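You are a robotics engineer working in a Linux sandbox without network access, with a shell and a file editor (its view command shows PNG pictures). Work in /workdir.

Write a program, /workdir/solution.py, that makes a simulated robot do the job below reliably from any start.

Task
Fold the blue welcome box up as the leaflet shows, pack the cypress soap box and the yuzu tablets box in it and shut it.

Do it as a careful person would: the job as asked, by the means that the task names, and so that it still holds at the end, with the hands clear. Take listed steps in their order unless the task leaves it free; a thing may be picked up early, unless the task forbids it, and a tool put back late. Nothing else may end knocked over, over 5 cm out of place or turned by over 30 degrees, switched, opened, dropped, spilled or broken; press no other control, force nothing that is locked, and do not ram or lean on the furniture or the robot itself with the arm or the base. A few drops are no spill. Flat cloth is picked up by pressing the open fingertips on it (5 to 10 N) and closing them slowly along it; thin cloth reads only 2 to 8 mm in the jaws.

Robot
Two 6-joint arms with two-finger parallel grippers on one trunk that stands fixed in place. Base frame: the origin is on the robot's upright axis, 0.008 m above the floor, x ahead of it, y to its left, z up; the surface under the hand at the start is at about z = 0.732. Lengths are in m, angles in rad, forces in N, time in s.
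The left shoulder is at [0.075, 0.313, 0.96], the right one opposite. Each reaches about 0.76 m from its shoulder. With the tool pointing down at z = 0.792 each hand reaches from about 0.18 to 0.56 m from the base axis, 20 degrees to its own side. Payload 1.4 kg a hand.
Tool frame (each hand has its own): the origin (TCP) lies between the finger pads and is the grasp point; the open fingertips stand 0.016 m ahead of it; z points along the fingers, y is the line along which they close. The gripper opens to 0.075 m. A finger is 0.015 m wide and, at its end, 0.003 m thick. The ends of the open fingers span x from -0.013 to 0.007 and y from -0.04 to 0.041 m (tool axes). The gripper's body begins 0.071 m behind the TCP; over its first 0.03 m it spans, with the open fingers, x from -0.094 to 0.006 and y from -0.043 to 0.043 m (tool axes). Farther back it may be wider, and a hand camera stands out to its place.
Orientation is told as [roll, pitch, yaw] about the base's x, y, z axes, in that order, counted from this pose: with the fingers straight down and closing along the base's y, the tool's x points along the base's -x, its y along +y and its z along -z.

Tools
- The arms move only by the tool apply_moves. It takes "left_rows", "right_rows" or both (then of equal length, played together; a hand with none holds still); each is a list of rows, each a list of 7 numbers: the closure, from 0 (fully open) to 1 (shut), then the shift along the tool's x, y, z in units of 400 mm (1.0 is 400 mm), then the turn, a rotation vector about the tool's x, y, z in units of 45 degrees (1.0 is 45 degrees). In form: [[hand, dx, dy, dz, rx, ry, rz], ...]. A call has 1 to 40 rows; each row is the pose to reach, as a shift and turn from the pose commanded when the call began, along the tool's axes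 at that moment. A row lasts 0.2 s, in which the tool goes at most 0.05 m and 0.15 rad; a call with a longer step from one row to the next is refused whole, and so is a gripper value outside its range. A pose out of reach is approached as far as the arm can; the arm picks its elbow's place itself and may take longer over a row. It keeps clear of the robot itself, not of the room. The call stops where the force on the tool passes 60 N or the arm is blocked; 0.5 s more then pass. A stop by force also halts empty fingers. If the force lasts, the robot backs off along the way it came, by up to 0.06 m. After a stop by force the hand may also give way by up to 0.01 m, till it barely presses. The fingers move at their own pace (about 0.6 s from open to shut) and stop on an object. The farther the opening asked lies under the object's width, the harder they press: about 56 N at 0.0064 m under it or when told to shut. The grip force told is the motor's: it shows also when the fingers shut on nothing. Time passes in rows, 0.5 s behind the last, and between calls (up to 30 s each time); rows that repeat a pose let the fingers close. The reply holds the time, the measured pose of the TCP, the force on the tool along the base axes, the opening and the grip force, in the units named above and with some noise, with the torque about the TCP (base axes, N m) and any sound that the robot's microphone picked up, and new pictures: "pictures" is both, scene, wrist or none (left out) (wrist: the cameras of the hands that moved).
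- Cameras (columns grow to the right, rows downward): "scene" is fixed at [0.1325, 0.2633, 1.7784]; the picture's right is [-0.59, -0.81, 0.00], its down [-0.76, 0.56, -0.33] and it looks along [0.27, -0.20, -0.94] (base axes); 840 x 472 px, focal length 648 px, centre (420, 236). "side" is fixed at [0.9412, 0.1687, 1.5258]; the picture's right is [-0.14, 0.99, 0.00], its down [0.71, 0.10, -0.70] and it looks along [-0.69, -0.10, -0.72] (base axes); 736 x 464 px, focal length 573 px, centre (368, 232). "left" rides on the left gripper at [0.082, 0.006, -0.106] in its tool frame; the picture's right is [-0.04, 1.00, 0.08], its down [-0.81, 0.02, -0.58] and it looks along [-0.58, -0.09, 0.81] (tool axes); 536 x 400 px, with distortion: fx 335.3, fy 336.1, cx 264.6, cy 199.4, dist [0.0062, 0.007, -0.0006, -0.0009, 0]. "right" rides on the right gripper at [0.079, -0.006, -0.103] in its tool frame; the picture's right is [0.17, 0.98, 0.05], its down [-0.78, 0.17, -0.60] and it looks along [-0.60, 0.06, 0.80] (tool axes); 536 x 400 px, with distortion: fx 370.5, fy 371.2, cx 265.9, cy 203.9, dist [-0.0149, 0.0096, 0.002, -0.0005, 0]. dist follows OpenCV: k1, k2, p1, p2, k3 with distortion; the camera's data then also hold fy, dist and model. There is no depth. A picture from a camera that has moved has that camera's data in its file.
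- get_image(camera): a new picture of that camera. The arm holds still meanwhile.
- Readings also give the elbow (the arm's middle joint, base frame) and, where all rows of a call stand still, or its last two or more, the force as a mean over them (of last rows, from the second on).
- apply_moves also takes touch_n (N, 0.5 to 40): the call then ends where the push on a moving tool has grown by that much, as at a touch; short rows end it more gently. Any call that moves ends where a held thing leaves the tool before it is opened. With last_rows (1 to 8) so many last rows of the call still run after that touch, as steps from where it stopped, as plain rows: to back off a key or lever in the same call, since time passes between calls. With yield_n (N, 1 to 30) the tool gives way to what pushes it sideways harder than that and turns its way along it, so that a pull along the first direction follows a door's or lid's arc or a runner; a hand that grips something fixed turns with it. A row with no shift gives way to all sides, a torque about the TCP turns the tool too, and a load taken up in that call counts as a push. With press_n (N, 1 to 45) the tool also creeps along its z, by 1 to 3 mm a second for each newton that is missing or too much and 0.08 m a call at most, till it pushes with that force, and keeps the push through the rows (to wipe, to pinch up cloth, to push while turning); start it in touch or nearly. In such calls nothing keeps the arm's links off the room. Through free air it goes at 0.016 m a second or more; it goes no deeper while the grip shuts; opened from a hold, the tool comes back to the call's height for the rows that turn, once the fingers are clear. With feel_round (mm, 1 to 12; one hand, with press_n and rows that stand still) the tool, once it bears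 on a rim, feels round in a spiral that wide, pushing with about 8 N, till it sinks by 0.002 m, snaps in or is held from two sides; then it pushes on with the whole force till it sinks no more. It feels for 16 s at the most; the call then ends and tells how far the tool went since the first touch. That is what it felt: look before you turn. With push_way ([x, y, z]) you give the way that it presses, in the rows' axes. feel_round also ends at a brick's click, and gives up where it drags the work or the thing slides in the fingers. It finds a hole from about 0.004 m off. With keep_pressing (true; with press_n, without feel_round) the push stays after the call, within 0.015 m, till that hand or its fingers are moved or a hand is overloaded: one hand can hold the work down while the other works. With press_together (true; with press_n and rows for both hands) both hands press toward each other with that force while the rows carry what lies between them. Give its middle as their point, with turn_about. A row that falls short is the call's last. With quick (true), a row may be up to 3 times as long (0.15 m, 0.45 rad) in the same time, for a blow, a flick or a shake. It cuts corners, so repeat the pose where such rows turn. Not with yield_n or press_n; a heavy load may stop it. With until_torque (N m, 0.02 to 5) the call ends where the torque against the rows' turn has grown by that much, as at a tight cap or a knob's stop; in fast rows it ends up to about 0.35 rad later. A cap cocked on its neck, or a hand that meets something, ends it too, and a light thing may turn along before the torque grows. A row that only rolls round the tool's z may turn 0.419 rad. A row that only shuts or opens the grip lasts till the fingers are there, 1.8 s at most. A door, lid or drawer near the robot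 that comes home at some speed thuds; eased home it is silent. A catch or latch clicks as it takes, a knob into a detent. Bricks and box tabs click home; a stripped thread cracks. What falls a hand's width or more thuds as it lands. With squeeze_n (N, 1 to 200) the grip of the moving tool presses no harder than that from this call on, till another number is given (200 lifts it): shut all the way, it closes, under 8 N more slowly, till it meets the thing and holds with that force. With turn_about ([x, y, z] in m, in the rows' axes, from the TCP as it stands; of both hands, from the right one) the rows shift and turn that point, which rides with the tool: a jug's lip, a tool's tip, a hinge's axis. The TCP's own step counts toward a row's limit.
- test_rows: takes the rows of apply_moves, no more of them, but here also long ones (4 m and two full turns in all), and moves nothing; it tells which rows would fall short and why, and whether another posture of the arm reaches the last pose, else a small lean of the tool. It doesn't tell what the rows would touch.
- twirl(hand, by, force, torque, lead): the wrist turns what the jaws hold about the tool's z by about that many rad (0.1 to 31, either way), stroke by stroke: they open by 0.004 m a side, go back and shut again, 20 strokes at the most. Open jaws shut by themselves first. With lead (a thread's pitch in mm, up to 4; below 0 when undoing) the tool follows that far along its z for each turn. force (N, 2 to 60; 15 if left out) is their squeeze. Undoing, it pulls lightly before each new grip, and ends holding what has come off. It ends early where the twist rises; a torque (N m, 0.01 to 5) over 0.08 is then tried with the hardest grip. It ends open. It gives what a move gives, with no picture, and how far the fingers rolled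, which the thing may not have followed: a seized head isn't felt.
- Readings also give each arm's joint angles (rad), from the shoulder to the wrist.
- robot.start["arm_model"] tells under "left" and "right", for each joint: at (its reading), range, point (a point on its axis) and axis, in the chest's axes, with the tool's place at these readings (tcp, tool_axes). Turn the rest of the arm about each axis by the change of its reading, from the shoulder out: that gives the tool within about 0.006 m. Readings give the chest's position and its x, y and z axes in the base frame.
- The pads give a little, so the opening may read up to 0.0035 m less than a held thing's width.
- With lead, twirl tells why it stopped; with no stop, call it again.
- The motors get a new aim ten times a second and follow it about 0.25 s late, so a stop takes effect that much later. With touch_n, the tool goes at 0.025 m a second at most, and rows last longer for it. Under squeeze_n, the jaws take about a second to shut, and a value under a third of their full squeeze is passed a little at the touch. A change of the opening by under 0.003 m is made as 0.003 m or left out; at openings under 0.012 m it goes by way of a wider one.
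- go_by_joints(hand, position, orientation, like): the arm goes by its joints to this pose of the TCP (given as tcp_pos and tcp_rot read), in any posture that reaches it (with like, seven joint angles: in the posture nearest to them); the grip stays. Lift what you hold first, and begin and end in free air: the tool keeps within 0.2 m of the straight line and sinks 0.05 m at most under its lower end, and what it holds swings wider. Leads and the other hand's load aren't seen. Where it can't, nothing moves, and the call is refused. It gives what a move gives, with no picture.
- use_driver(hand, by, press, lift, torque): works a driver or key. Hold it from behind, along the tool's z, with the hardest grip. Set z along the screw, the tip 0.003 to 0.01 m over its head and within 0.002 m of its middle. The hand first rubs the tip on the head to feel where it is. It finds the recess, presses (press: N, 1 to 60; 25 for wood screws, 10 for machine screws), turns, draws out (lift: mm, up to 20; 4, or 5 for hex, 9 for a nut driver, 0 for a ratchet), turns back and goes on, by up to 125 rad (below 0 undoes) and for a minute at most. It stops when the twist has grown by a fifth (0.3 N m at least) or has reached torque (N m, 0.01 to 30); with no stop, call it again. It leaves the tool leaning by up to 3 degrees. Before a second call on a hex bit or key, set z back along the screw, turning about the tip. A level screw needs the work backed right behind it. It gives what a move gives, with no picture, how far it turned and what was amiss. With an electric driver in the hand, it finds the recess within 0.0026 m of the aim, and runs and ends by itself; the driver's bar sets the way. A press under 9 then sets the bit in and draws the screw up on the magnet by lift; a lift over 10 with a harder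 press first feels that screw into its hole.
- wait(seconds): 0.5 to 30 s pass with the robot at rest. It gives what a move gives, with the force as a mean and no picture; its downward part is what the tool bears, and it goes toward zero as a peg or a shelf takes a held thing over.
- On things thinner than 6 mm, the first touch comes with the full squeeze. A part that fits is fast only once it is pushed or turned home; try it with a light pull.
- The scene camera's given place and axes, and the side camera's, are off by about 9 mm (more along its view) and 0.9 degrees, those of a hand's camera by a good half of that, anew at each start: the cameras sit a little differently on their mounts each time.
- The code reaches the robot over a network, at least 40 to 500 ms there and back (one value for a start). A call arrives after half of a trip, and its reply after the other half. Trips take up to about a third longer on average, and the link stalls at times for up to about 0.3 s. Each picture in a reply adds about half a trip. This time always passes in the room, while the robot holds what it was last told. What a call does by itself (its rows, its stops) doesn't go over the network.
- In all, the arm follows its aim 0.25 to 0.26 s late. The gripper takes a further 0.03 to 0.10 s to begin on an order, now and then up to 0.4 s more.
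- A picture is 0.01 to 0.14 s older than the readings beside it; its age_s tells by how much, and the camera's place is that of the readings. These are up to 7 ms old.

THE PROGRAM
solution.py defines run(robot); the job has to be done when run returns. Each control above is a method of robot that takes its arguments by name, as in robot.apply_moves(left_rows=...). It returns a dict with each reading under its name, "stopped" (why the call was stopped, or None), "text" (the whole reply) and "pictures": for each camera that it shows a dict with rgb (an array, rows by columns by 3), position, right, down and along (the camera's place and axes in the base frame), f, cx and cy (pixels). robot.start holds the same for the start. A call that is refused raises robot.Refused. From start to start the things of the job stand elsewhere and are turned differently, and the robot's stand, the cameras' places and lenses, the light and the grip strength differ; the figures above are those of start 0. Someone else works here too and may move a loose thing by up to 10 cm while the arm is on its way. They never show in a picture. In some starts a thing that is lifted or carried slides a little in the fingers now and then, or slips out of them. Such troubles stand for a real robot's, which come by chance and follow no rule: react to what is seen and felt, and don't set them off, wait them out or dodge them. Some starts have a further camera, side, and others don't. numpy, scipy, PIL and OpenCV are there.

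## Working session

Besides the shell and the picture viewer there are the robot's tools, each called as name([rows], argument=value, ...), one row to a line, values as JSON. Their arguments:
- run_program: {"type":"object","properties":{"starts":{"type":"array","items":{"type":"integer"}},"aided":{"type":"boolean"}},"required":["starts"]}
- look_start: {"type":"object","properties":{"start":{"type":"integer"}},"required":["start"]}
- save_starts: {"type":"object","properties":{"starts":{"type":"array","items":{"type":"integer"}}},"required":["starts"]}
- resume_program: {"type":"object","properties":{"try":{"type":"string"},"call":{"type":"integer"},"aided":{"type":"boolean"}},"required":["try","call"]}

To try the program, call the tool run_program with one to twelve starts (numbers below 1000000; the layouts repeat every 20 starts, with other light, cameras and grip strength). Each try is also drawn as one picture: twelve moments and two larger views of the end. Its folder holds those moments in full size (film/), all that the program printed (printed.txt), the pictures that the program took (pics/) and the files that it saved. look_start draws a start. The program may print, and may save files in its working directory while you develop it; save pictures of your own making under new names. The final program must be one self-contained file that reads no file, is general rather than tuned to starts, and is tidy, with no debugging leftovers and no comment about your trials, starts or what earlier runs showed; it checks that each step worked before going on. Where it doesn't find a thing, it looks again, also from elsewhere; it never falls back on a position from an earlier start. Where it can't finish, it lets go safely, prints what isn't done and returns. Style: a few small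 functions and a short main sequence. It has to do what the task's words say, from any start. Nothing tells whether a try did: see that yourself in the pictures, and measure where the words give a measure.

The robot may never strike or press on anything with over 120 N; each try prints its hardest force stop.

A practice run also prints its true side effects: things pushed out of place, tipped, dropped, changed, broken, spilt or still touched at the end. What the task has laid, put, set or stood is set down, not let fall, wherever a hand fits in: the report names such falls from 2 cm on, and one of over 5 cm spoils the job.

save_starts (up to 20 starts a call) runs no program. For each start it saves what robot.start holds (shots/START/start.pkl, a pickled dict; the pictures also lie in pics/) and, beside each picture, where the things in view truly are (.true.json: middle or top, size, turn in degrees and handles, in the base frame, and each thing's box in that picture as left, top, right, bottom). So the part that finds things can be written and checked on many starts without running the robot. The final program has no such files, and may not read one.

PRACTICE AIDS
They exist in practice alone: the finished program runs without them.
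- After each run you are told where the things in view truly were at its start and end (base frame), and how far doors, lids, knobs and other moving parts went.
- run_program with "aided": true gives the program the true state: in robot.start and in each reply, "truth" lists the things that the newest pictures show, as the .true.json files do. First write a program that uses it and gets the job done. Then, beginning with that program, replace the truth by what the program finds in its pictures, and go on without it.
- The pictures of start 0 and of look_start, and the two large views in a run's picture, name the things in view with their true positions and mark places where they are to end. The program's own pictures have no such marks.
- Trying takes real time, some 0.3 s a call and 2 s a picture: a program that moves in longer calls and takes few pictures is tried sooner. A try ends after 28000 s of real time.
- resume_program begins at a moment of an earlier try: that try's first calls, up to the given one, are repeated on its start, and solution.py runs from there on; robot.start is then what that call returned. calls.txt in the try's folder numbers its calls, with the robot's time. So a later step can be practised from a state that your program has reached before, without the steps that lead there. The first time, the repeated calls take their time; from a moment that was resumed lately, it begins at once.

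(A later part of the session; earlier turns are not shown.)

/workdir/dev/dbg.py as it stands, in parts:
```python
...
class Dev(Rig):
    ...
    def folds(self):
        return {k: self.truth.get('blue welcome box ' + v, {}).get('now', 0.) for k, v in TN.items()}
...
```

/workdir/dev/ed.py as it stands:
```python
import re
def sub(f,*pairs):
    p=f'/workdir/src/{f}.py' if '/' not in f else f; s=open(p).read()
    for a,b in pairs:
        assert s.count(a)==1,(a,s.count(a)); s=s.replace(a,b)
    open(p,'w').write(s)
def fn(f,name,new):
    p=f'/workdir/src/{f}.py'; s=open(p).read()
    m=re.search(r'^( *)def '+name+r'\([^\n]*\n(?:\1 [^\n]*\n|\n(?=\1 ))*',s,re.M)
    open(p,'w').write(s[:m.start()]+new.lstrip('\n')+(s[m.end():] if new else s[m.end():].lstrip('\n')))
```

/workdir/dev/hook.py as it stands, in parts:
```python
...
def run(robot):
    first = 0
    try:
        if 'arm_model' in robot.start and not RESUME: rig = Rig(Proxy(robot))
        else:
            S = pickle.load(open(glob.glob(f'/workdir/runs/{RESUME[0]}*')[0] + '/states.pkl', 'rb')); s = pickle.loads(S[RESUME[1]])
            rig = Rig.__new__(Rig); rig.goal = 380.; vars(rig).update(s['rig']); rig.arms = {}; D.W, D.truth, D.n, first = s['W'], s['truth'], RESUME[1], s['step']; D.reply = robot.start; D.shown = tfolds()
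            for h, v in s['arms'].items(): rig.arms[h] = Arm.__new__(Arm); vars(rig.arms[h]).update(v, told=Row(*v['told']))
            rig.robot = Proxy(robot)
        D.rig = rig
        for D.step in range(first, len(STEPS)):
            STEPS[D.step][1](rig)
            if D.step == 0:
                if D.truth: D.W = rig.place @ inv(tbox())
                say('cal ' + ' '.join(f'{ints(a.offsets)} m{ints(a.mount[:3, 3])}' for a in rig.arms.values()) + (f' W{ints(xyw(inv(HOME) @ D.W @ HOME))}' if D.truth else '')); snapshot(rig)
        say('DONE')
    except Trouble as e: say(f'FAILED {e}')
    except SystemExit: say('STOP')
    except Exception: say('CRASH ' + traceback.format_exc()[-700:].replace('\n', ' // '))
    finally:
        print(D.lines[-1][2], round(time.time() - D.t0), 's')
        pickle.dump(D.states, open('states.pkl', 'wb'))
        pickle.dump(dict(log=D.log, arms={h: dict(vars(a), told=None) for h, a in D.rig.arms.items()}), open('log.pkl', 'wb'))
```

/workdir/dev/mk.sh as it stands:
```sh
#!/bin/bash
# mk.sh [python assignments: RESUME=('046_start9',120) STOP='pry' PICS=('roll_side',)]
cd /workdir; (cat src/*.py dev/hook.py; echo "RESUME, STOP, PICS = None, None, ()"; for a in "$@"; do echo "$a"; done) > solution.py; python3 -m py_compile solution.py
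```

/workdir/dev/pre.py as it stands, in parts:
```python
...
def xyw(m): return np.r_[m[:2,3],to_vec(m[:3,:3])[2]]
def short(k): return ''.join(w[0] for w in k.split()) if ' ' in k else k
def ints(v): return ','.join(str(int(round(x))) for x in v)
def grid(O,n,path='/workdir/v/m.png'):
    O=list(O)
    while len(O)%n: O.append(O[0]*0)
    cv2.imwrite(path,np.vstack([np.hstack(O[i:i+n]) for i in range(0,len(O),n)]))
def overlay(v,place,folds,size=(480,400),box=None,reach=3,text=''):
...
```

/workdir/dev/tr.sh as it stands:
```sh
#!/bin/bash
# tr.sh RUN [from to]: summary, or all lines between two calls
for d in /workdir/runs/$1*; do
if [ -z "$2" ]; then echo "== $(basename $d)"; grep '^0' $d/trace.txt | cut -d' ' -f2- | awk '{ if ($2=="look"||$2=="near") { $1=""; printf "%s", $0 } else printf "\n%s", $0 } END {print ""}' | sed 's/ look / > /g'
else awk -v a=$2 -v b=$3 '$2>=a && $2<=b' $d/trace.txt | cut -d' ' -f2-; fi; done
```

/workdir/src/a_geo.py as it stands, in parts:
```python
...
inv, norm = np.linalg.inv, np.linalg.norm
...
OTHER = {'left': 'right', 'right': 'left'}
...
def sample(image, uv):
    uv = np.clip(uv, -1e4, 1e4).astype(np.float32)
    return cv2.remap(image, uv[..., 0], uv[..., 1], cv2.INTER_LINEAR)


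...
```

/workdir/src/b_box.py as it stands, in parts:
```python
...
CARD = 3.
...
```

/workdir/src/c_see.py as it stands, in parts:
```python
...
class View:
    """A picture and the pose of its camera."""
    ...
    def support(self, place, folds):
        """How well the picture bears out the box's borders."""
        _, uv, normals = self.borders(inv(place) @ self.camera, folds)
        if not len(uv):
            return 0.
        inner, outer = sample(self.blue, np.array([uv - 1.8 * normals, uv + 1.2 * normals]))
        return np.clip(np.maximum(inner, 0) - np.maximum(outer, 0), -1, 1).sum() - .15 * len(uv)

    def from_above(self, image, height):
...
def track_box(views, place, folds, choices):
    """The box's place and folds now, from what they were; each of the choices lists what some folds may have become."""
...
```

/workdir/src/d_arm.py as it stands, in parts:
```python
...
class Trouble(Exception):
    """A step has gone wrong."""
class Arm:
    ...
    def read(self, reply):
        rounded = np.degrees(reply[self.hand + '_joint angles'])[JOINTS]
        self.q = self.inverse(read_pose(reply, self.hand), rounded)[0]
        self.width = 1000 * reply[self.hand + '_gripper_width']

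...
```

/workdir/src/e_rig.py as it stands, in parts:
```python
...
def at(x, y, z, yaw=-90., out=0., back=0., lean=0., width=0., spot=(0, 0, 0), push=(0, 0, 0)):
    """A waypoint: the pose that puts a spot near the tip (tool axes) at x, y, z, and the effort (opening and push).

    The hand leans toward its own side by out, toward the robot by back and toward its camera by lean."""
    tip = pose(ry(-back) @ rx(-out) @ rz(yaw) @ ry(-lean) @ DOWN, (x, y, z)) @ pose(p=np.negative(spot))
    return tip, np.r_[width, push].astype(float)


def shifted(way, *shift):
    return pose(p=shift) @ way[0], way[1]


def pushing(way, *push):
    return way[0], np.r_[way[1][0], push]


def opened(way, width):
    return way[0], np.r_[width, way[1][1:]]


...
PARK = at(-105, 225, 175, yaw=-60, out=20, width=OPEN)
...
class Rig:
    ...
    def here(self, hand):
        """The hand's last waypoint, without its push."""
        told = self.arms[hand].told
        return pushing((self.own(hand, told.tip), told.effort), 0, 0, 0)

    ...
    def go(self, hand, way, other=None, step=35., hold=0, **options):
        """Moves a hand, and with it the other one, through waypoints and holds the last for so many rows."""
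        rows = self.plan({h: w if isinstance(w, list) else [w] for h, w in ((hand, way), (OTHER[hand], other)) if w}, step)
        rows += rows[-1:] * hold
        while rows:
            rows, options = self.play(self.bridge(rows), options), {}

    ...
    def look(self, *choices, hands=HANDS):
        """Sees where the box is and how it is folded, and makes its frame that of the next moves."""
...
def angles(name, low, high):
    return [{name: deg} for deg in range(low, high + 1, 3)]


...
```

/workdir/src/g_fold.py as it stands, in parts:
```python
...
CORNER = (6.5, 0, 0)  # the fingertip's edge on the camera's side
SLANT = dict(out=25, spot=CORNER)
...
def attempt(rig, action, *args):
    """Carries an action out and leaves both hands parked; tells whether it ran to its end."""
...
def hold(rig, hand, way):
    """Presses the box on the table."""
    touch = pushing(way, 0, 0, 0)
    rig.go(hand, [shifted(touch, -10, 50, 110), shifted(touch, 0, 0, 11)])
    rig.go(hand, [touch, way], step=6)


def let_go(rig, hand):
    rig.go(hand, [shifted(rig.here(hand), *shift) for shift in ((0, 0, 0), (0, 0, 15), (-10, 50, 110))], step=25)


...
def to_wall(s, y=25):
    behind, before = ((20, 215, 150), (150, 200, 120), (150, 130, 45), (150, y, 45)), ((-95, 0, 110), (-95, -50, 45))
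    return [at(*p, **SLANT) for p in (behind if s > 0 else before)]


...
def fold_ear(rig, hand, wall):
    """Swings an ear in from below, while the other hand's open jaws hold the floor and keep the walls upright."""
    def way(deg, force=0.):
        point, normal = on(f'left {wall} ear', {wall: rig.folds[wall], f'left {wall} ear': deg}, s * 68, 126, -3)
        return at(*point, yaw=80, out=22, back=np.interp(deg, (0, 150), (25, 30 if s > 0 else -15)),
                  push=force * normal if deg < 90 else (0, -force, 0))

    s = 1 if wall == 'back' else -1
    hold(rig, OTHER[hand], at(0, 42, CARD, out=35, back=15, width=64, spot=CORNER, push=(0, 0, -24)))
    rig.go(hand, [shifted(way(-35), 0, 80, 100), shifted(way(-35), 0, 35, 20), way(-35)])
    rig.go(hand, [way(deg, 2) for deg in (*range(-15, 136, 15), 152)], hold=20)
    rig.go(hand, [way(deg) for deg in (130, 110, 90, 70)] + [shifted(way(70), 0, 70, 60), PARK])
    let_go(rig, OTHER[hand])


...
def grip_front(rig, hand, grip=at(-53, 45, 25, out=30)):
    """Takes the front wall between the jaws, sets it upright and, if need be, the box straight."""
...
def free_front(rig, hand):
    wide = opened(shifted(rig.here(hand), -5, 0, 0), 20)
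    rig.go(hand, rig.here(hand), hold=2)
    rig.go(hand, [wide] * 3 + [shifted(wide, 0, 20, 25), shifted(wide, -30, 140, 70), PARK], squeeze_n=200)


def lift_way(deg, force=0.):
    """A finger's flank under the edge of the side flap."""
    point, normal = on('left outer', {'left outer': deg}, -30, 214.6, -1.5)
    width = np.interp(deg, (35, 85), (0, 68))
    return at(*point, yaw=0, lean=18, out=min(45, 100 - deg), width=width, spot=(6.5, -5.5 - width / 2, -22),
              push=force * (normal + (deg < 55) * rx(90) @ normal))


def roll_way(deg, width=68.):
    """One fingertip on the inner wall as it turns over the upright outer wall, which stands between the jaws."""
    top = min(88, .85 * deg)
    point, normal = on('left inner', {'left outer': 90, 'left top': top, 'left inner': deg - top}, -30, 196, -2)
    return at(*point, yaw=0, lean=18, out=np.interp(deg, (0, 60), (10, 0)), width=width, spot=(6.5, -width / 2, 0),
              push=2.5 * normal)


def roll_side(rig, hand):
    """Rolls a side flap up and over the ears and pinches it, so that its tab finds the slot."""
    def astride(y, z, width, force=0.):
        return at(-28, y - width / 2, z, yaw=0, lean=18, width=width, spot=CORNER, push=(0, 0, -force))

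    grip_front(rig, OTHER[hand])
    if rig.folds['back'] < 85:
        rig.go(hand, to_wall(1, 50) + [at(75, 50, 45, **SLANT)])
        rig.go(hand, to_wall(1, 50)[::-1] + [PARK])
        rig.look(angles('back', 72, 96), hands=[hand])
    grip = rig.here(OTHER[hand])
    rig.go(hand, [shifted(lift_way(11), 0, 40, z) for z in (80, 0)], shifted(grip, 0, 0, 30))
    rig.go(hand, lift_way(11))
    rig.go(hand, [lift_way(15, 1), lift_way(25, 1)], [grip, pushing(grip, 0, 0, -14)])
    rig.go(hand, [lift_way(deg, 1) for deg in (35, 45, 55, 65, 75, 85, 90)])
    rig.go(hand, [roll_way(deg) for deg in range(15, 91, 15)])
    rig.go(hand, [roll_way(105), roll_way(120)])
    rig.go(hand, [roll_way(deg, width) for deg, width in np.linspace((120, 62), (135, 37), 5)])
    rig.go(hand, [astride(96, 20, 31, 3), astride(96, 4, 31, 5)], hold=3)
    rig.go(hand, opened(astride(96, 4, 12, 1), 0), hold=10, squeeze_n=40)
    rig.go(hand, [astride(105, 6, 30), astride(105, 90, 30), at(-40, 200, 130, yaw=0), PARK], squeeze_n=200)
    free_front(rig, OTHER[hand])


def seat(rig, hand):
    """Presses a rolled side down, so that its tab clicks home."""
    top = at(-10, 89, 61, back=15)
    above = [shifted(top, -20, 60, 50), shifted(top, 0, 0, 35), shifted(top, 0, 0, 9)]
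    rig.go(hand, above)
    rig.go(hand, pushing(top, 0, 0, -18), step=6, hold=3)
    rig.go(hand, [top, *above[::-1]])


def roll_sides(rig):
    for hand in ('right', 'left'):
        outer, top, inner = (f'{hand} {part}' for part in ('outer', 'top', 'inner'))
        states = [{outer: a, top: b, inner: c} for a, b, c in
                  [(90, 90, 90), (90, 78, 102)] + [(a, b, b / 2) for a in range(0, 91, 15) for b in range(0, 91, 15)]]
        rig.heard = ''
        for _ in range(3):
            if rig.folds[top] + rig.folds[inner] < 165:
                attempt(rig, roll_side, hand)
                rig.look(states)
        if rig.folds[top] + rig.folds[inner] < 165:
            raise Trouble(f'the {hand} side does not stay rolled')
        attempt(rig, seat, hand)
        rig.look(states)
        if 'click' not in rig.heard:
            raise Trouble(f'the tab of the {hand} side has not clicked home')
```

resume_program(try="047_start9", call=116, aided=true)

```text
start 9: the program ran to its end; ended at 538 s after 142 calls; force stops 0; side effects: none; picture: runs/048_start9/film.png
truly, at the start (base frame, m): blue welcome box middle [0.345, 0.054, 0.749], turned -93.0 degrees; cypress soap box middle [0.515, -0.247, 0.757], turned 140.0 degrees; blue welcome box inside top [0.349, 0.054, 0.751], turned -93.0 degrees; yuzu tablets box middle [0.573, 0.34, 0.756], turned 129.0 degrees; blue welcome box left inner wall middle [0.356, 0.24, 0.749], turned to -0.0 degrees (shut 90.0, open 0.0); blue welcome box right inner wall middle [0.334, -0.132, 0.749], turned to -0.0 degrees (shut 90.0, open 0.0); blue welcome box left wall top middle [0.354, 0.208, 0.749], turned to -0.0 degrees (shut 90.0, open 0.0); blue welcome box right wall top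 middle [0.336, -0.101, 0.749], turned to -0.0 degrees (shut 90.0, open 0.0); blue welcome box left front ear middle [0.273, 0.171, 0.749], turned to -0.0 degrees (shut 90.0, open 0.0); blue welcome box left outer wall middle [0.352, 0.176, 0.749], turned to -0.0 degrees (shut 90.0, open 0.0); blue welcome box right outer wall middle [0.338, -0.068, 0.749], turned to -0.0 degrees (shut 90.0, open 0.0); blue welcome box right front ear middle [0.26, -0.054, 0.749], turned to -0.0 degrees (shut 90.0, open 0.0); blue welcome box right back ear middle [0.418, -0.063, 0.749], turned to 0.0 degrees (shut 90.0, open 0.0); blue welcome box left back ear middle [0.431, 0.161, 0.749], turned to 0.0 degrees (shut 90.0, open 0.0)
truly, at the end (base frame, m): blue welcome box middle [0.376, 0.016, 0.749], turned -91.0 degrees; cypress soap box middle [0.515, -0.247, 0.757], turned 140.0 degrees; blue welcome box inside top [0.38, 0.016, 0.751], turned -91.0 degrees; yuzu tablets box middle [0.573, 0.34, 0.756], turned 129.0 degrees; blue welcome box left lid wing middle [0.431, 0.118, 0.857], turned to 1.2 degrees (shut 90.0, open 0.0); blue welcome box left front ear middle [0.348, 0.109, 0.777], turned to 81.4 degrees (shut 90.0, open 0.0); blue welcome box left inner wall middle [0.378, 0.202, 0.75], turned to -0.0 degrees (shut 90.0, open 0.0); blue welcome box right lid wing middle [0.429, -0.088, 0.857], turned to 0.0 degrees (shut 90.0, open 0.0); blue welcome box left wall top middle [0.377, 0.17, 0.749], turned to 0.1 degrees (shut 90.0, open 0.0); blue welcome box right wall top middle [0.375, -0.075, 0.808], turned to 82.2 degrees (shut 90.0, open 0.0); blue welcome box left outer wall middle [0.377, 0.138, 0.749], turned to 0.3 degrees (shut 90.0, open 0.0); blue welcome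 box right front ear middle [0.346, -0.074, 0.777], turned to 89.4 degrees (shut 90.0, open 0.0); blue welcome box left back ear middle [0.407, 0.108, 0.777], turned to 83.0 degrees (shut 90.0, open 0.0); blue welcome box right outer wall middle [0.375, -0.078, 0.778], turned to 89.6 degrees (shut 90.0, open 0.0); blue welcome box right inner wall middle [0.375, -0.071, 0.78], turned to 97.1 degrees (shut 90.0, open 0.0); blue welcome box right back ear middle [0.404, -0.075, 0.777], turned to 89.4 degrees (shut 90.0, open 0.0)
truly, parts that move: blue welcome box left inner wall turns from 90 (shut) to 0 (open) degrees: -0 at the start, -0 to -0 on the way, -0 at the end; blue welcome box right inner wall turns from 90 (shut) to 0 (open) degrees: -0 at the start, -0.1 to 105 on the way, 97.1 at the end; blue welcome box left wall top turns from 90 (shut) to 0 (open) degrees: -0 at the start, -0 to 0.1 on the way, 0.1 at the end; blue welcome box right wall top turns from 90 (shut) to 0 (open) degrees: -0 at the start, -0.5 to 97.9 on the way, 82.2 at the end; blue welcome box left front ear turns from 90 (shut) to 0 (open) degrees: -0 at the start, -26 to 153.8 on the way, 81.4 at the end; blue welcome box left outer wall turns from 90 (shut) to 0 (open) degrees: -0 at the start, -0 to 1.9 on the way, 0.3 at the end; blue welcome box right outer wall turns from 90 (shut) to 0 (open) degrees: -0 at the start, -0.1 to 90.2 on the way, 89.6 at the end; blue welcome box right front ear turns from 90 (shut) to 0 (open) degrees: -0 at the start, -26 to 152 on the way, 89.4 at the end
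FAILED the right side does not stay rolled 567 s
```

```bash
cd /workdir && dev/tr.sh 048
```

```text
== 048_start9

116 fold_front left > 388,1,-2 e0,0,0 front87+0 back77-0 lfe-10-1 rfe-10+5
128 press_wall left 1 > 388,1,-2 e0,1,0 back87+0 lbe-11+1 rbe-11+1
139 fold_ear left back > 386,7,-5 e0,0,1 front77+1 back78+0 lbe83+2
149 slide  > 384,1,0 e0,0,1
157 fold_ear left front > 384,6,-3 e0,-1,0 front73+0 lfe88+2
167 fold_ear right back > 384,3,-1 e0,0,0 lfe82+2 rbe83+1
177 fold_ear right front > 385,-1,0 e0,1,0 rfe87+2
187 roll_side right > 382,-4,0 e0,0,0 front90+1 > 382,-4,0 e0,0,0 back88-0 > 378,10,-1 e1,0,1 rbe89-6 ro90+0 rt79-17 ri100-70
213 roll_side right > 376,10,-1 e0,1,0 rt80-18 ri100-69
228 ! roll_side+19 heard: click > 370,22,-3 e0,0,0 ro90+1 rt81-21 ri98-68
235 roll_side right > 379,4,0 e1,0,0 rt81-21 ri98-68 > 371,15,-1 e0,-1,1 ro90+0 rt82-7 ri97-59
258 FAILED the right side does not stay rolled
```

```bash
cd /workdir && cat >> dev/pre.py <<'EOF'
def load(run): return pickle.load(open(sorted(glob.glob(f'/workdir/runs/{run}*'))[0]+'/log.pkl','rb'))
def looks(run):
    L=load(run)['log']
    for i,e in enumerate(L):
        if e['kind']=='look': yield e,[View(p['pic'],p['camera']) for p in L[i-1-len(e['hands']):i]]
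EOF
cat > dev/lk.py <<'EOF'
# lk.py RUN n,n [t|e]: overlays of the looks ending at these calls (truth or estimate)
exec(open('/workdir/dev/pre.py').read())
O=[]
for e,V in looks(sys.argv[1]):
    if e['n'] in eval(sys.argv[2]+','):
        f=e['tfolds'] if sys.argv[3:]!=['e'] else e['folds']
        O+=[overlay(v,e['place'],f,(440,330),text=str(e['n'])) for v in V]
grid(O,3)
EOF
python3 dev/lk.py 048 187,213
```

```text
(no output)
```

View /workdir/v/m.png

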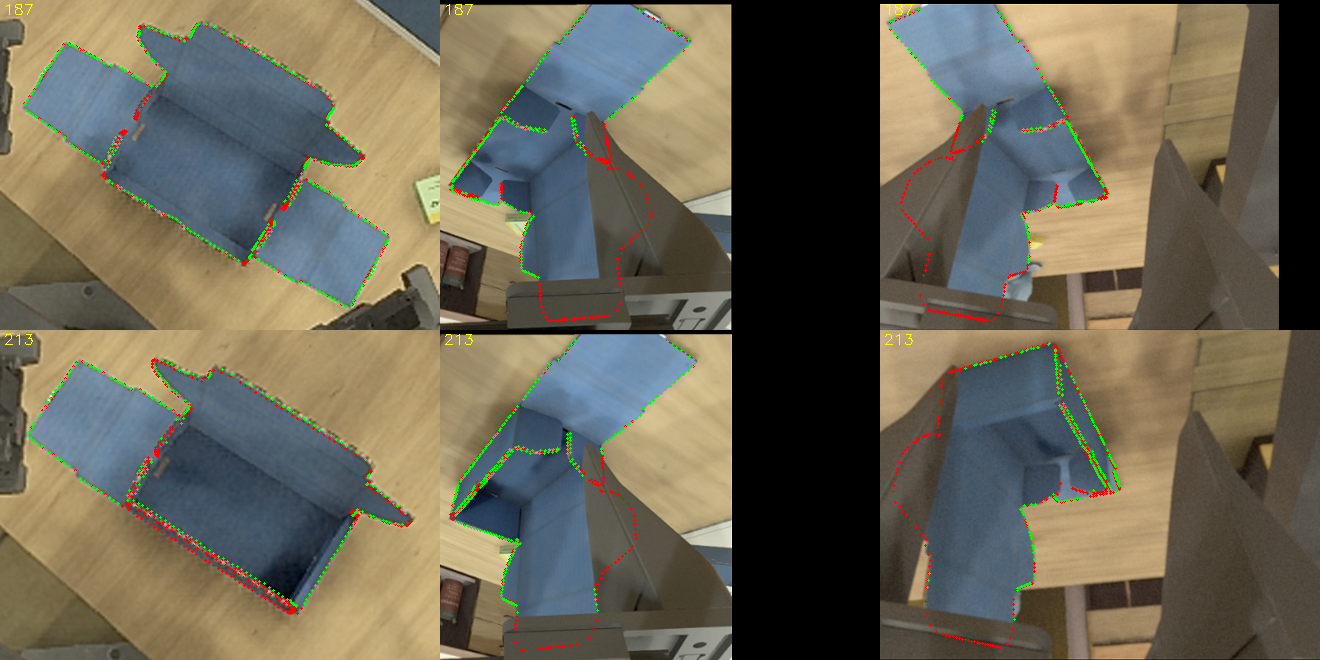

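```bash
cd /workdir && cat > dev/t.py <<'EOF'
exec(open('/workdir/dev/pre.py').read())
for e,V in looks('048'):
    if e['n'] in (213,235):
        place=e['tbox']; f0=e['before'][1]
        R=sorted(((sum(s),ints(c.values()),ints(s)) for c in e['choices'][0] for s in [[v.support(place,{**f0,**c}) for v in V]]),reverse=True)
        print(e['n'],xyw(inv(e['before'][0])@place)); print(*R[:5],sep='\n')
EOF
python3 dev/t.py; dev/tr.sh 048 139 146 | cut -c1-130;  dev/tr.sh 048 187 211 | cut -c1-130
```

```text
213 [-4.4 13.8 -1.9]
(np.float32(335.47763), '90,60,30', '164,111,60')
(np.float32(329.56897), '45,0,0', '111,67,151')
(np.float32(326.96024), '90,75,38', '165,90,72')
(np.float32(315.25058), '90,78,102', '148,99,69')
(np.float32(313.03546), '90,90,90', '146,98,69')
235 [-5.7 11.9 -2.2]
(np.float32(405.7292), '90,60,30', '164,147,95')
(np.float32(397.23145), '90,75,38', '166,126,106')
(np.float32(393.54666), '90,90,45', '152,138,104')
(np.float32(389.80664), '90,78,102', '149,138,104')
(np.float32(388.8674), '90,90,90', '148,137,104')
139   look 388,1,-2 e0,1,0 back87+0 lbe-11+1 rbe-11+1
139 fold_ear left back
140 hold+3 front=78|box -4,0,-2| r 2,38,20 e2,2,2
141 hold+4 |box -1,4,-3| r -5,36,5 e-4,-1,-2
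142 fold_ear+9 back=86|box -1,5,-3| l 85,120,27 e10,2,10
143 fold_ear+10 back=78 lbe=145|box -1,5,-3| l 27,53,22 e-6,-6,3
144 fold_ear+11 lbe=83|box -1,5,-3| l -105,225,175 e0,0,0
145 let_go+1 |box -3,5,-4| r -11,88,116 e0,1,-1
146 park+2 |box -3,5,-4| l -105,224,174 e0,-1,-1 r -105,223,174 e0,-2,-1 w73
187   look 385,-1,0 e0,1,0 rfe87+2
187 roll_side right
188 grip_front+3 || l -66,44,29 e1,-1,4
189 grip_front+4 front=90|box -14,-2,0| l -65,43,29 e2,-2,4 w2
190 grip_front+5 |box -4,-4,0| l -54,43,29 e-1,-2,4 w2
191 grip_front+9 |box -4,-4,0| l -55,43,27 e-2,-2,2 w2
193   look 382,-4,0 e0,0,0 front90+1
194 roll_side+7 front=92 back=93 lid=4|| r 78,43,46 e3,-1,-2
195 roll_side+8 back=88 lid=1|| r -104,225,175 e1,0,0
197   look 382,-4,0 e0,0,0 back88-0
198 roll_side+11 floor=12 front=78 back=84|box -2,4,0| l -51,49,53 e-2,1,-2 w2 r -15,243,8 e2,0,2
199 roll_side+12 |box -2,4,0| r -17,204,5 e0,1,-1
200 roll_side+13 floor=0 front=90 ro=14 rt=8 ri=7|box 1,4,0| l -51,50,26 e-2,2,1 w2 r -15,195,34 e2,0,0
201 roll_side+14 rfe=89 rbe=88 ro=82 rt=6 ri=6|box 1,4,0| r -16,132,98 e1,2,1
202 roll_side+15 rbe=90 ro=90 rt=76 ri=12|box 1,4,0| r -20,80,65 e4,-2,0
203 roll_side+16 rt=91 ri=23|box 1,4,0| r -19,84,47 e5,-3,2
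204 roll_side+17 ro=88 rt=98 ri=36|box 1,3,0| r -19,79,39 e5,2,3
205 roll_side+18 back=86 ri=61|box 1,3,0| r -21,77,4 e1,-3,-2
206 roll_side+19 rt=75 ri=105|box 1,3,0| r -20,88,5 e2,-2,-1 w9
207 roll_side+20 rt=79 ri=100|box 1,3,0| r -103,224,175 e2,-1,0
208 free_front+2 || l -48,47,29 e1,-1,4 w2
209 free_front+3 |box -4,14,-2| l -106,223,175 e-1,-2,0
210 park+2 |box -4,14,-2| l -104,224,176 e1,-1,1 r -104,225,175 e1,0,0
```

```bash
cd /workdir && python3 - <<'EOF'
exec(open('dev/ed.py').read())
sub('c_see',('''        inner, outer = sample(self.blue, np.array([uv - 1.8 * normals, uv + 1.2 * normals]))
        return np.clip(np.maximum(inner, 0) - np.maximum(outer, 0), -1, 1).sum() - .15 * len(uv)
''','''        inner, *outer = np.maximum(sample(self.blue, np.array([uv + k * normals for k in (-1.8, .8, 1.6)])), 0)
        return np.sum(inner * (1 - 1.7 * np.minimum(*outer)) - .3)
'''))
EOF
python3 dev/t.py
cat > dev/tl.py <<'EOF'
# tl.py RUN..: re-run the tracker on logged looks, print those that are off
exec(open('/workdir/dev/pre.py').read())
from multiprocessing import Pool
def one(run):
    o=[]; E=[]; t=time.time()
    for e,V in looks(run):
        if e['tbox'] is None: continue
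        names={k for c in e['choices'] for d in c for k in d}; T=e['tfolds']
        f0={k:v if k in names or abs(v-T[k])<15 else T[k] for k,v in e['before'][1].items()}
        p,f,n=track_box(V,e['before'][0],f0,e['choices']); d=xyw(inv(e['tbox'])@p); E.append([*abs(d),n])
        bad=[f'{short(k)}{T[k]:.0f}{v-T[k]:+.0f}' for k,v in f.items() if abs(v-T[k])>(15 if k.endswith(('top','inner')) else 4 if k in names else 8)]
        if bad or abs(d).max()>2.5: o.append(f"{e['n']}:e{ints(d)} {' '.join(bad)}")
    return f"{run} n={len(E)} mean {np.mean(E,0)} min {np.min(E,0)[3]} {(time.time()-t)/len(E):.1f}s "+' | '.join(o) if E else run
R=sorted(os.path.basename(d) for a in sys.argv[1:] for d in glob.glob(f'/workdir/runs/{a}*'))
with Pool(2) as p: print('\n'.join(p.map(one,R)))
EOF
sed -i "s#def load(run): .*#def load(run): return pickle.load(open((glob.glob(f'/workdir/runs/{run}') or sorted(glob.glob(f'/workdir/runs/{run}*')))[0]+'/log.pkl','rb'))#" dev/pre.py
python3 dev/tl.py 047 048
```

```text
213 [-4.4 13.8 -1.9]
(np.float32(68.82465), '90,78,102', '47,42,-20')
(np.float32(68.62125), '90,90,90', '47,42,-20')
(np.float32(58.797127), '90,60,30', '62,24,-27')
(np.float32(54.89927), '90,90,45', '43,31,-19')
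(np.float32(20.946508), '90,75,38', '61,-23,-17')
235 [-5.7 11.9 -2.2]
(np.float32(158.10493), '90,90,45', '75,71,12')
(np.float32(156.19089), '90,78,102', '72,71,14')
(np.float32(155.31735), '90,90,90', '72,70,13')
(np.float32(109.7192), '90,60,30', '86,26,-3')
(np.float32(87.56379), '90,0,0', '113,47,-72')
047_start9 n=12 mean [  0.6   0.5   0.3 889. ] min 737.0 2.7s 
048_start9 n=14 mean [  0.3   0.4   0.3 657.4] min 304.0 2.1s 235:e0,0,0 ri98-54
```

```bash
cd /workdir && python3 - <<'EOF'
exec(open('dev/ed.py').read())
sub('g_fold',("for a in range(0, 91, 15) for b in range(0, 91, 15)","for a in range(0, 71, 10) for b in range(0, 61, 15)"),
("at(0, 42, CARD, out=35, back=15, width=64","at(4, 42, CARD, out=35, back=13, width=54"),
("shifted(touch, -10, 50, 110)","shifted(touch, 0, 50, 110)"),("(-10, 50, 110))","(0, 50, 110))"))
EOF
dev/mk.sh "RESUME=('048',187)"; head -2 runs/048*/calls.txt; tail -1 runs/048*/calls.txt
```

```text
1 1.8 s apply_moves
2 1.9 s get_image
258 537.8 s get_image
```

resume_program(try="048_start9", call=187, aided=true)

```text
start 9: the program ran to its end; ended at 519 s after 62 calls; force stops 0; side effects: none; picture: runs/049_start9/film.png
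truly, at the start (base frame, m): blue welcome box middle [0.345, 0.054, 0.749], turned -93.0 degrees; cypress soap box middle [0.515, -0.247, 0.757], turned 140.0 degrees; blue welcome box inside top [0.349, 0.054, 0.751], turned -93.0 degrees; yuzu tablets box middle [0.573, 0.34, 0.756], turned 129.0 degrees; blue welcome box left inner wall middle [0.356, 0.24, 0.749], turned to -0.0 degrees (shut 90.0, open 0.0); blue welcome box right inner wall middle [0.334, -0.132, 0.749], turned to -0.0 degrees (shut 90.0, open 0.0); blue welcome box left wall top middle [0.354, 0.208, 0.749], turned to -0.0 degrees (shut 90.0, open 0.0); blue welcome box right wall top middle [0.336, -0.101, 0.749], turned to -0.0 degrees (shut 90.0, open 0.0); blue welcome box left front ear middle [0.273, 0.171, 0.749], turned to -0.0 degrees (shut 90.0, open 0.0); blue welcome box left outer wall middle [0.352, 0.176, 0.749], turned to -0.0 degrees (shut 90.0, open 0.0); blue welcome box right outer wall middle [0.338, -0.068, 0.749], turned to -0.0 degrees (shut 90.0, open 0.0); blue welcome box right front ear middle [0.26, -0.054, 0.749], turned to -0.0 degrees (shut 90.0, open 0.0); blue welcome box right back ear middle [0.418, -0.063, 0.749], turned to 0.0 degrees (shut 90.0, open 0.0); blue welcome box left back ear middle [0.431, 0.161, 0.749], turned to 0.0 degrees (shut 90.0, open 0.0)
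truly, at the end (base frame, m): blue welcome box middle [0.372, -0.012, 0.749], turned -89.0 degrees; cypress soap box middle [0.515, -0.247, 0.757], turned 140.0 degrees; blue welcome box inside top [0.376, -0.012, 0.751], turned -89.0 degrees; yuzu tablets box middle [0.573, 0.34, 0.756], turned 129.0 degrees; blue welcome box left wall top middle [0.369, 0.118, 0.797], turned to 51.3 degrees (shut 90.0, open 0.0); blue welcome box right lid wing middle [0.429, -0.114, 0.857], turned to 0.0 degrees (shut 90.0, open 0.0); blue welcome box right wall top middle [0.374, -0.102, 0.807], turned to 90.9 degrees (shut 90.0, open 0.0); blue welcome box left inner wall middle [0.37, 0.09, 0.809], turned to 60.2 degrees (shut 90.0, open 0.0); blue welcome box left lid wing middle [0.424, 0.092, 0.857], turned to 1.2 degrees (shut 90.0, open 0.0); blue welcome box right outer wall middle [0.374, -0.106, 0.778], turned to 89.5 degrees (shut 90.0, open 0.0); blue welcome box right inner wall middle [0.374, -0.099, 0.779], turned to 88.4 degrees (shut 90.0, open 0.0); blue welcome box left outer wall middle [0.369, 0.1, 0.772], turned to 50.1 degrees (shut 90.0, open 0.0); blue welcome box left front ear middle [0.341, 0.078, 0.777], turned to 88.3 degrees (shut 90.0, open 0.0); blue welcome box right back ear middle [0.404, -0.102, 0.777], turned to 89.4 degrees (shut 90.0, open 0.0); blue welcome box left back ear middle [0.4, 0.08, 0.777], turned to 85.1 degrees (shut 90.0, open 0.0); blue welcome box tuck flap middle [0.43, -0.011, 0.932], turned to -0.0 degrees (shut 90.0, open 0.0)
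truly, parts that move: blue welcome box left inner wall turns from 90 (shut) to 0 (open) degrees: -0 at the start, -0 to 111 on the way, 60.2 at the end; blue welcome box right inner wall turns from 90 (shut) to 0 (open) degrees: -0 at the start, -0 to 106.8 on the way, 88.4 at the end; blue welcome box left wall top turns from 90 (shut) to 0 (open) degrees: -0 at the start, -0 to 98.9 on the way, 51.3 at the end; blue welcome box right wall top turns from 90 (shut) to 0 (open) degrees: -0 at the start, -0.5 to 97.8 on the way, 90.9 at the end; blue welcome box left front ear turns from 90 (shut) to 0 (open) degrees: -0 at the start, -26 to 153.8 on the way, 88.3 at the end; blue welcome box left outer wall turns from 90 (shut) to 0 (open) degrees: -0 at the start, -0 to 90.4 on the way, 50.1 at the end; blue welcome box right outer wall turns from 90 (shut) to 0 (open) degrees: -0 at the start, -0 to 90.2 on the way, 89.5 at the end; blue welcome box right front ear turns from 90 (shut) to 0 (open) degrees: -0 at the start, -26 to 152 on the way, 89.5 at the end
FAILED the tab of the left side has not clicked home 360 s
```

```bash
cd /workdir && dev/tr.sh 049
```

```text
== 049_start9

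187 roll_side right > 383,-4,0 e1,0,1 front90+1 back78-1 lfe82+2 lbe83+2 rfe87+0 rbe83-0 > 382,-4,0 e0,0,1 back88-0 > 377,11,-2 e0,1,0 rbe89-6 ro90+0 rt79-1 ri100+2
213 seat right
215 ! seat+5 heard: click > 378,10,-1 e1,0,1 ro90+1 rt91-13 ri88+14
220 roll_side left > 382,10,-2 e1,0,0 > 366,-12,1 e0,-1,0 lfe88-5 lo50+37 lt55+34 li60+30
242 seat left > 368,-12,1 e1,-1,1 lo50+40 lt51+38 li60+29 rt91-16
249 FAILED the tab of the left side has not clicked home
```

```bash
cd /workdir && dev/tr.sh 049 220 242 | cut -c1-130; python3 dev/lk.py 049 242
```

```text
220   look 378,10,-1 e1,0,1 ro90+1 rt91-13 ri88+14
220 roll_side left
221 grip_front+3 || r -50,44,27 e2,-1,2
222 grip_front+4 |box 3,0,-1| r -49,44,26 e2,-1,1 w2
223 grip_front+5 |box 3,0,-1| r -49,44,27 e4,-1,2 w2
224 grip_front+9 |box 3,0,-1| r -51,44,25 e2,-1,0 w2
226   look 382,10,-2 e1,0,0 
227 roll_side+11 |box -6,-2,0| l -17,242,5 e0,-1,-1 r -56,47,51 e0,1,-4 w2
228 roll_side+12 |box -5,-4,0| l -15,203,6 e2,0,0
229 roll_side+13 lo=15 lt=9 li=8|box -5,-2,-1| l -14,194,33 e3,0,-1 r -58,47,24 e-1,2,-1 w2
230 roll_side+14 lfe=89 lbe=89 lo=85 lt=7 li=6|box -5,-2,-1| l -16,130,99 e1,0,1
231 roll_side+15 lo=90 lt=72 li=13|box -5,-2,-1| l -20,82,67 e4,-1,2
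232 roll_side+16 lt=99|box -5,-2,-1| l -20,84,47 e4,-2,3
233 roll_side+17 li=31|box -4,0,0| l -20,79,39 e4,2,3
234 roll_side+18 li=60|box -4,0,0| l -21,80,8 e0,0,2
235 roll_side+19 lt=69 li=111|box -4,0,0| l -21,90,8 e1,0,2 w8
236 roll_side+20 lid=-1 lbe=85 lo=51 li=60|box -4,0,0| l -105,225,175 e0,0,0
237 free_front+2 |box -4,0,0| r -56,44,26 e1,-2,1 w2
238 free_front+3 lt=55|box -15,-22,3| r -106,224,173 e-1,-1,-2
239 park+2 |box -15,-22,3| l -107,225,174 e-2,0,-1 r -104,225,173 e1,0,-2
242   look 366,-12,1 e0,-1,0 lfe88-5 lo50+37 lt55+34 li60+30
242 seat left
```

View /workdir/v/m.png

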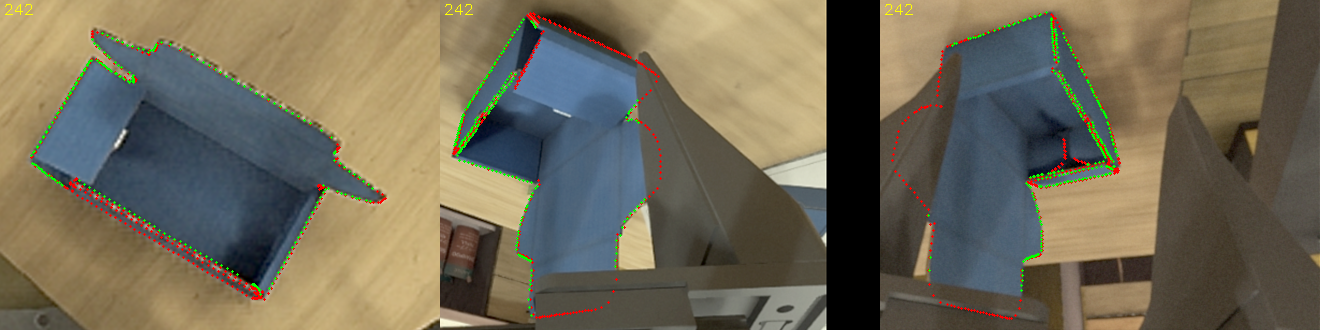

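```bash
cd /workdir && python3 - <<'EOF'
exec(open('dev/ed.py').read())
fn('g_fold','roll_side','''
def astride(y, z, width, force=0.):
    """The jaws astride a side wall, with the outer finger at y."""
    return at(-28, y - width / 2, z, yaw=0, lean=18, width=width, spot=CORNER, push=(0, 0, -force))


def turn_side_over(rig, hand):
    """Gets a finger under a side flap, while the other hand lifts the box, and turns the flap up and over."""
    grip = rig.here(OTHER[hand])
    rig.go(hand, [shifted(lift_way(11), 0, 40, z) for z in (80, 0)], shifted(grip, 0, 0, 30))
    rig.go(hand, lift_way(11))
    rig.go(hand, [lift_way(15, 1), lift_way(25, 1)], [grip, pushing(grip, 0, 0, -14)])
    rig.go(hand, [lift_way(deg, 1) for deg in (35, 45, 55, 65, 75, 85, 90)])
    rig.go(hand, [roll_way(deg) for deg in range(15, 91, 15)])
    rig.go(hand, [roll_way(105), roll_way(120)])
    rig.go(hand, [roll_way(deg, width) for deg, width in np.linspace((120, 62), (135, 37), 5)])


def roll_side(rig, hand):
    """Rolls a side flap over the ears, pinches it and draws it down, so that its tab finds the slot."""
    grip_front(rig, OTHER[hand])
    if rig.folds['back'] < 85:
        rig.go(hand, to_wall(1, 50) + [at(75, 50, 45, **SLANT)])
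        rig.go(hand, to_wall(1, 50)[::-1] + [PARK])
        rig.look(angles('back', 72, 96), hands=[hand])
    if rig.folds[hand + ' top'] + rig.folds[hand + ' inner'] < 70:
        turn_side_over(rig, hand)
    else:
        rig.go(hand, [astride(150, 130, 60), astride(140, 80, 60)])
        rig.go(hand, [astride(140, 58, 60, 2), astride(114, 48, 52, 2), roll_way(122, 46), roll_way(135, 37)], step=6)
    rig.go(hand, [astride(96, 20, 31, 3), astride(96, 10, 31, 4)], hold=3)
    rig.go(hand, opened(astride(96, 11, 12), 0), hold=8, squeeze_n=50)
    rig.go(hand, opened(astride(96, 5, 12, 30), 0), step=2, hold=8, squeeze_n=12)
    rig.go(hand, opened(astride(96, 5, 12), 0))
    rig.go(hand, [*[astride(105, 6, 30)] * 3, astride(105, 90, 30), at(-40, 200, 130, yaw=0), PARK], squeeze_n=200)
    free_front(rig, OTHER[hand])
''')
sub('g_fold',("[(90, 90, 90), (90, 78, 102)] + [(a, b, b / 2) for a in range(0, 71, 10) for b in range(0, 61, 15)]","[(90, 90, 90)] + [(a, *rest) for a in range(0, 71, 5) for rest in ((0, 0), (35, 5), (55, 30), (55, 60))]"))
EOF
cat >> dev/hook.py <<'EOF'
FIX = {}
EOF
sed -i 's/            rig.robot = Proxy(robot)/            rig.robot = Proxy(robot); rig.folds.update(FIX)/' dev/hook.py
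python3 - <<'EOF'
exec(open('/workdir/dev/ed.py').read())
fn('g_fold','roll_sides','''
def roll_sides(rig):
    sprung = [(outer, *rest) for outer in range(0, 71, 5) for rest in ((0, 0), (35, 5), (55, 30), (55, 60))]
    for hand in ('right', 'left'):
        names = [f'{hand} {part}' for part in ('outer', 'top', 'inner')]
        rig.heard, seated = '', rig.folds[names[0]] > 82
        for _ in range(6):
            if not seated:
                action = seat if rig.folds[names[0]] > 82 else roll_side
                attempt(rig, action, hand)
                rig.look([dict(zip(names, state)) for state in [(90, 90, 90)] + sprung])
                seated = action == seat and rig.folds[names[0]] > 82 and 'click' in rig.heard
        if not seated:
            raise Trouble(f'the tab of the {hand} side has not clicked home')
''')
EOF
dev/mk.sh "RESUME=('049',242)" "FIX={'left outer':50,'left top':55,'left inner':60}"
```

```text
(no output)
```

resume_program(try="049_start9", call=242, aided=true)

```text
start 9: the program ran to its end; ended at 681 s after 99 calls; force stops 6, the hardest at 68 N; side effects: none; picture: runs/050_start9/film.png
truly, at the start (base frame, m): blue welcome box middle [0.345, 0.054, 0.749], turned -93.0 degrees; cypress soap box middle [0.515, -0.247, 0.757], turned 140.0 degrees; blue welcome box inside top [0.349, 0.054, 0.751], turned -93.0 degrees; yuzu tablets box middle [0.573, 0.34, 0.756], turned 129.0 degrees; blue welcome box left inner wall middle [0.356, 0.24, 0.749], turned to -0.0 degrees (shut 90.0, open 0.0); blue welcome box right inner wall middle [0.334, -0.132, 0.749], turned to -0.0 degrees (shut 90.0, open 0.0); blue welcome box left wall top middle [0.354, 0.208, 0.749], turned to -0.0 degrees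 (shut 90.0, open 0.0); blue welcome box right wall top middle [0.336, -0.101, 0.749], turned to -0.0 degrees (shut 90.0, open 0.0); blue welcome box left front ear middle [0.273, 0.171, 0.749], turned to -0.0 degrees (shut 90.0, open 0.0); blue welcome box left outer wall middle [0.352, 0.176, 0.749], turned to -0.0 degrees (shut 90.0, open 0.0); blue welcome box right outer wall middle [0.338, -0.068, 0.749], turned to -0.0 degrees (shut 90.0, open 0.0); blue welcome box right front ear middle [0.26, -0.054, 0.749], turned to -0.0 degrees (shut 90.0, open 0.0); blue welcome box right back ear middle [0.418, -0.063, 0.749], turned to 0.0 degrees (shut 90.0, open 0.0); blue welcome box left back ear middle [0.431, 0.161, 0.749], turned to 0.0 degrees (shut 90.0, open 0.0)
truly, at the end (base frame, m): blue welcome box middle [0.388, -0.003, 0.749], turned -90.0 degrees; cypress soap box middle [0.515, -0.247, 0.757], turned 140.0 degrees; blue welcome box inside top [0.392, -0.003, 0.751], turned -90.0 degrees; yuzu tablets box middle [0.573, 0.34, 0.756], turned 129.0 degrees; blue welcome box left wall top middle [0.388, 0.126, 0.798], turned to 50.5 degrees (shut 90.0, open 0.0); blue welcome box left inner wall middle [0.388, 0.098, 0.81], turned to 60.2 degrees (shut 90.0, open 0.0); blue welcome box right wall top middle [0.388, -0.094, 0.807], turned to 90.9 degrees (shut 90.0, open 0.0); blue welcome box left lid wing middle [0.439, 0.1, 0.857], turned to 1.2 degrees (shut 90.0, open 0.0); blue welcome box right lid wing middle [0.441, -0.106, 0.857], turned to 0.0 degrees (shut 90.0, open 0.0); blue welcome box left front ear middle [0.359, 0.087, 0.777], turned to 88.5 degrees (shut 90.0, open 0.0); blue welcome box left outer wall middle [0.388, 0.108, 0.772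], turned to 50.9 degrees (shut 90.0, open 0.0); blue welcome box right outer wall middle [0.388, -0.097, 0.778], turned to 89.5 degrees (shut 90.0, open 0.0); blue welcome box right inner wall middle [0.388, -0.09, 0.779], turned to 88.4 degrees (shut 90.0, open 0.0); blue welcome box left back ear middle [0.417, 0.088, 0.777], turned to 86.2 degrees (shut 90.0, open 0.0); blue welcome box right back ear middle [0.417, -0.093, 0.777], turned to 89.4 degrees (shut 90.0, open 0.0); blue welcome box tuck flap middle [0.441, -0.003, 0.932], turned to -0.0 degrees (shut 90.0, open 0.0)
truly, parts that move: blue welcome box left inner wall turns from 90 (shut) to 0 (open) degrees: -0 at the start, -0 to 111 on the way, 60.2 at the end; blue welcome box right inner wall turns from 90 (shut) to 0 (open) degrees: -0 at the start, -0 to 106.8 on the way, 88.4 at the end; blue welcome box left wall top turns from 90 (shut) to 0 (open) degrees: -0 at the start, -0 to 98.9 on the way, 50.5 at the end; blue welcome box right wall top turns from 90 (shut) to 0 (open) degrees: -0 at the start, -0 to 97.8 on the way, 90.9 at the end; blue welcome box left front ear turns from 90 (shut) to 0 (open) degrees: -0 at the start, -0 to 134 on the way, 88.5 at the end; blue welcome box left outer wall turns from 90 (shut) to 0 (open) degrees: -0 at the start, -0 to 90.4 on the way, 50.9 at the end; blue welcome box right outer wall turns from 90 (shut) to 0 (open) degrees: -0 at the start, -0 to 90.2 on the way, 89.5 at the end; blue welcome box right front ear turns from 90 (shut) to 0 (open) degrees: -0 at the start, -0 to 89.7 on the way, 89.4 at the end
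FAILED the tab of the left side has not clicked home 407 s
```

```bash
cd /workdir && dev/tr.sh 050; dev/tr.sh 050 249 260 | cut -c1-130
```

```text
== 050_start9

242 roll_side left > 381,1,-1 e0,-1,0 front90-0 back89-1 lfe88-5 lbe85-1 lo50-1 lt55-2 li60+0 rfe89-6 rbe89-5 ro90+1 rt91-14 ri88+13
254 ! roll_side+14 stopped in row 7 (left hand): the force on the tool passed its limit at 60 N (the readings are from after the stop); the commanded pose is n
254 TROUBLE a move was stopped: stopped in row 7 (left hand): the force on the tool passed its limit at 60 N (the readings are from after the stop); the commanded pose is now the measured one > 386,-3,0 e1,-1,1 lo51-0 lt52+2 li60-2 rt91-15
259 roll_side left > 386,-4,-1 e1,0,0 rt91-15
270 ! roll_side+14 stopped in row 6 (left hand): the force on the tool passed its limit at 64 N (the readings are from after the stop); the commanded pose is n
270 TROUBLE a move was stopped: stopped in row 6 (left hand): the force on the tool passed its limit at 64 N (the readings are from after the stop); the commanded pose is now the measured one > 393,-17,-2 e2,0,0 lo51-0 lt51+3 li60-2 rt91-16
275 roll_side left > 379,-1,0 e1,-1,1 rt91-16
287 ! roll_side+14 stopped in row 6 (left hand): the force on the tool passed its limit at 65 N (the readings are from after the stop); the commanded pose is n
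287 TROUBLE a move was stopped: stopped in row 6 (left hand): the force on the tool passed its limit at 65 N (the readings are from after the stop); the commanded pose is now the measured one > 381,-3,0 e1,0,1 lo50+0 lt51+3 li60-2 rt91-17
292 roll_side left > 382,-3,0 e2,0,1 rt91-17
303 ! roll_side+14 stopped in row 6 (left hand): the force on the tool passed its limit at 68 N (the readings are from after the stop); the commanded pose is n
303 TROUBLE a move was stopped: stopped in row 6 (left hand): the force on the tool passed its limit at 68 N (the readings are from after the stop); the commanded pose is now the measured one > 389,-12,-2 e1,0,1 lo51+0 lt50+3 li60-2 rt91-21
308 roll_side left > 389,-13,-2 e1,-1,1 rt91-22
319 ! roll_side+14 stopped in row 6 (left hand): the force on the tool passed its limit at 60 N (the readings are from after the stop); the commanded pose is n
319 TROUBLE a move was stopped: stopped in row 6 (left hand): the force on the tool passed its limit at 60 N (the readings are from after the stop); the commanded pose is now the measured one > 393,-8,-4 e1,0,0 lo51-0 lt52+2 li60-2 rt91-23
324 roll_side left > 380,2,0 e1,-1,1 rt91-24
336 ! roll_side+14 stopped in row 6 (left hand): the force on the tool passed its limit at 60 N (the readings are from after the stop); the commanded pose is n
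336 TROUBLE a move was stopped: stopped in row 6 (left hand): the force on the tool passed its limit at 60 N (the readings are from after the stop); the commanded pose is now the measured one > 384,-4,0 e1,-1,1 lo51-0 lt50+3 li60-2 rt91-24
341 FAILED the tab of the left side has not clicked home
249   look 381,1,-1 e0,-1,0 front90-0 back89-1 lfe88-5 lbe85-1 lo50-1 lt55-2 li60+0 rfe89-6 rbe89-5 ro90+1 rt91-14 ri88+13
250 roll_side+10 || l -23,111,85 e-1,1,3
251 roll_side+11 lfe=107 lbe=108 lo=55 lt=42 li=79|| l -25,94,61 e-1,17,24
252 roll_side+12 lfe=134 lbe=134 lo=61 lt=33 li=87|| l -26,88,53 e-4,7,41
253 roll_side+13 lfe=124 lbe=123 lo=58 lt=42 li=78|box 4,0,-1| l -14,81,57 e8,-9,44
254 ! roll_side+14 stopped in row 7 (left hand): the force on the tool passed its limit at 60 N (the readings are from after the s
254 roll_side+14 lfe=102 lbe=102 lo=55 lt=46 li=75|box 4,1,-1| l -15,76,63 e7,-14,56
254 TROUBLE a move was stopped: stopped in row 7 (left hand): the force on the tool passed its limit at 60 N (the readings are fro
255 retreat+3 lfe=88 lbe=86 lo=51 lt=52 li=60|box 4,-3,0| l -17,80,132 e-2,5,-18 r -51,46,146 e-2,0,-4
256 park+2 |box 4,-3,0| l -109,226,165 e-4,1,-10 r -105,225,172 e0,0,-3
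259   look 386,-3,0 e1,-1,1 lo51-0 lt52+2 li60-2 rt91-15
259 roll_side left
260 grip_front+3 || r -52,42,21 e-1,-3,-4
```

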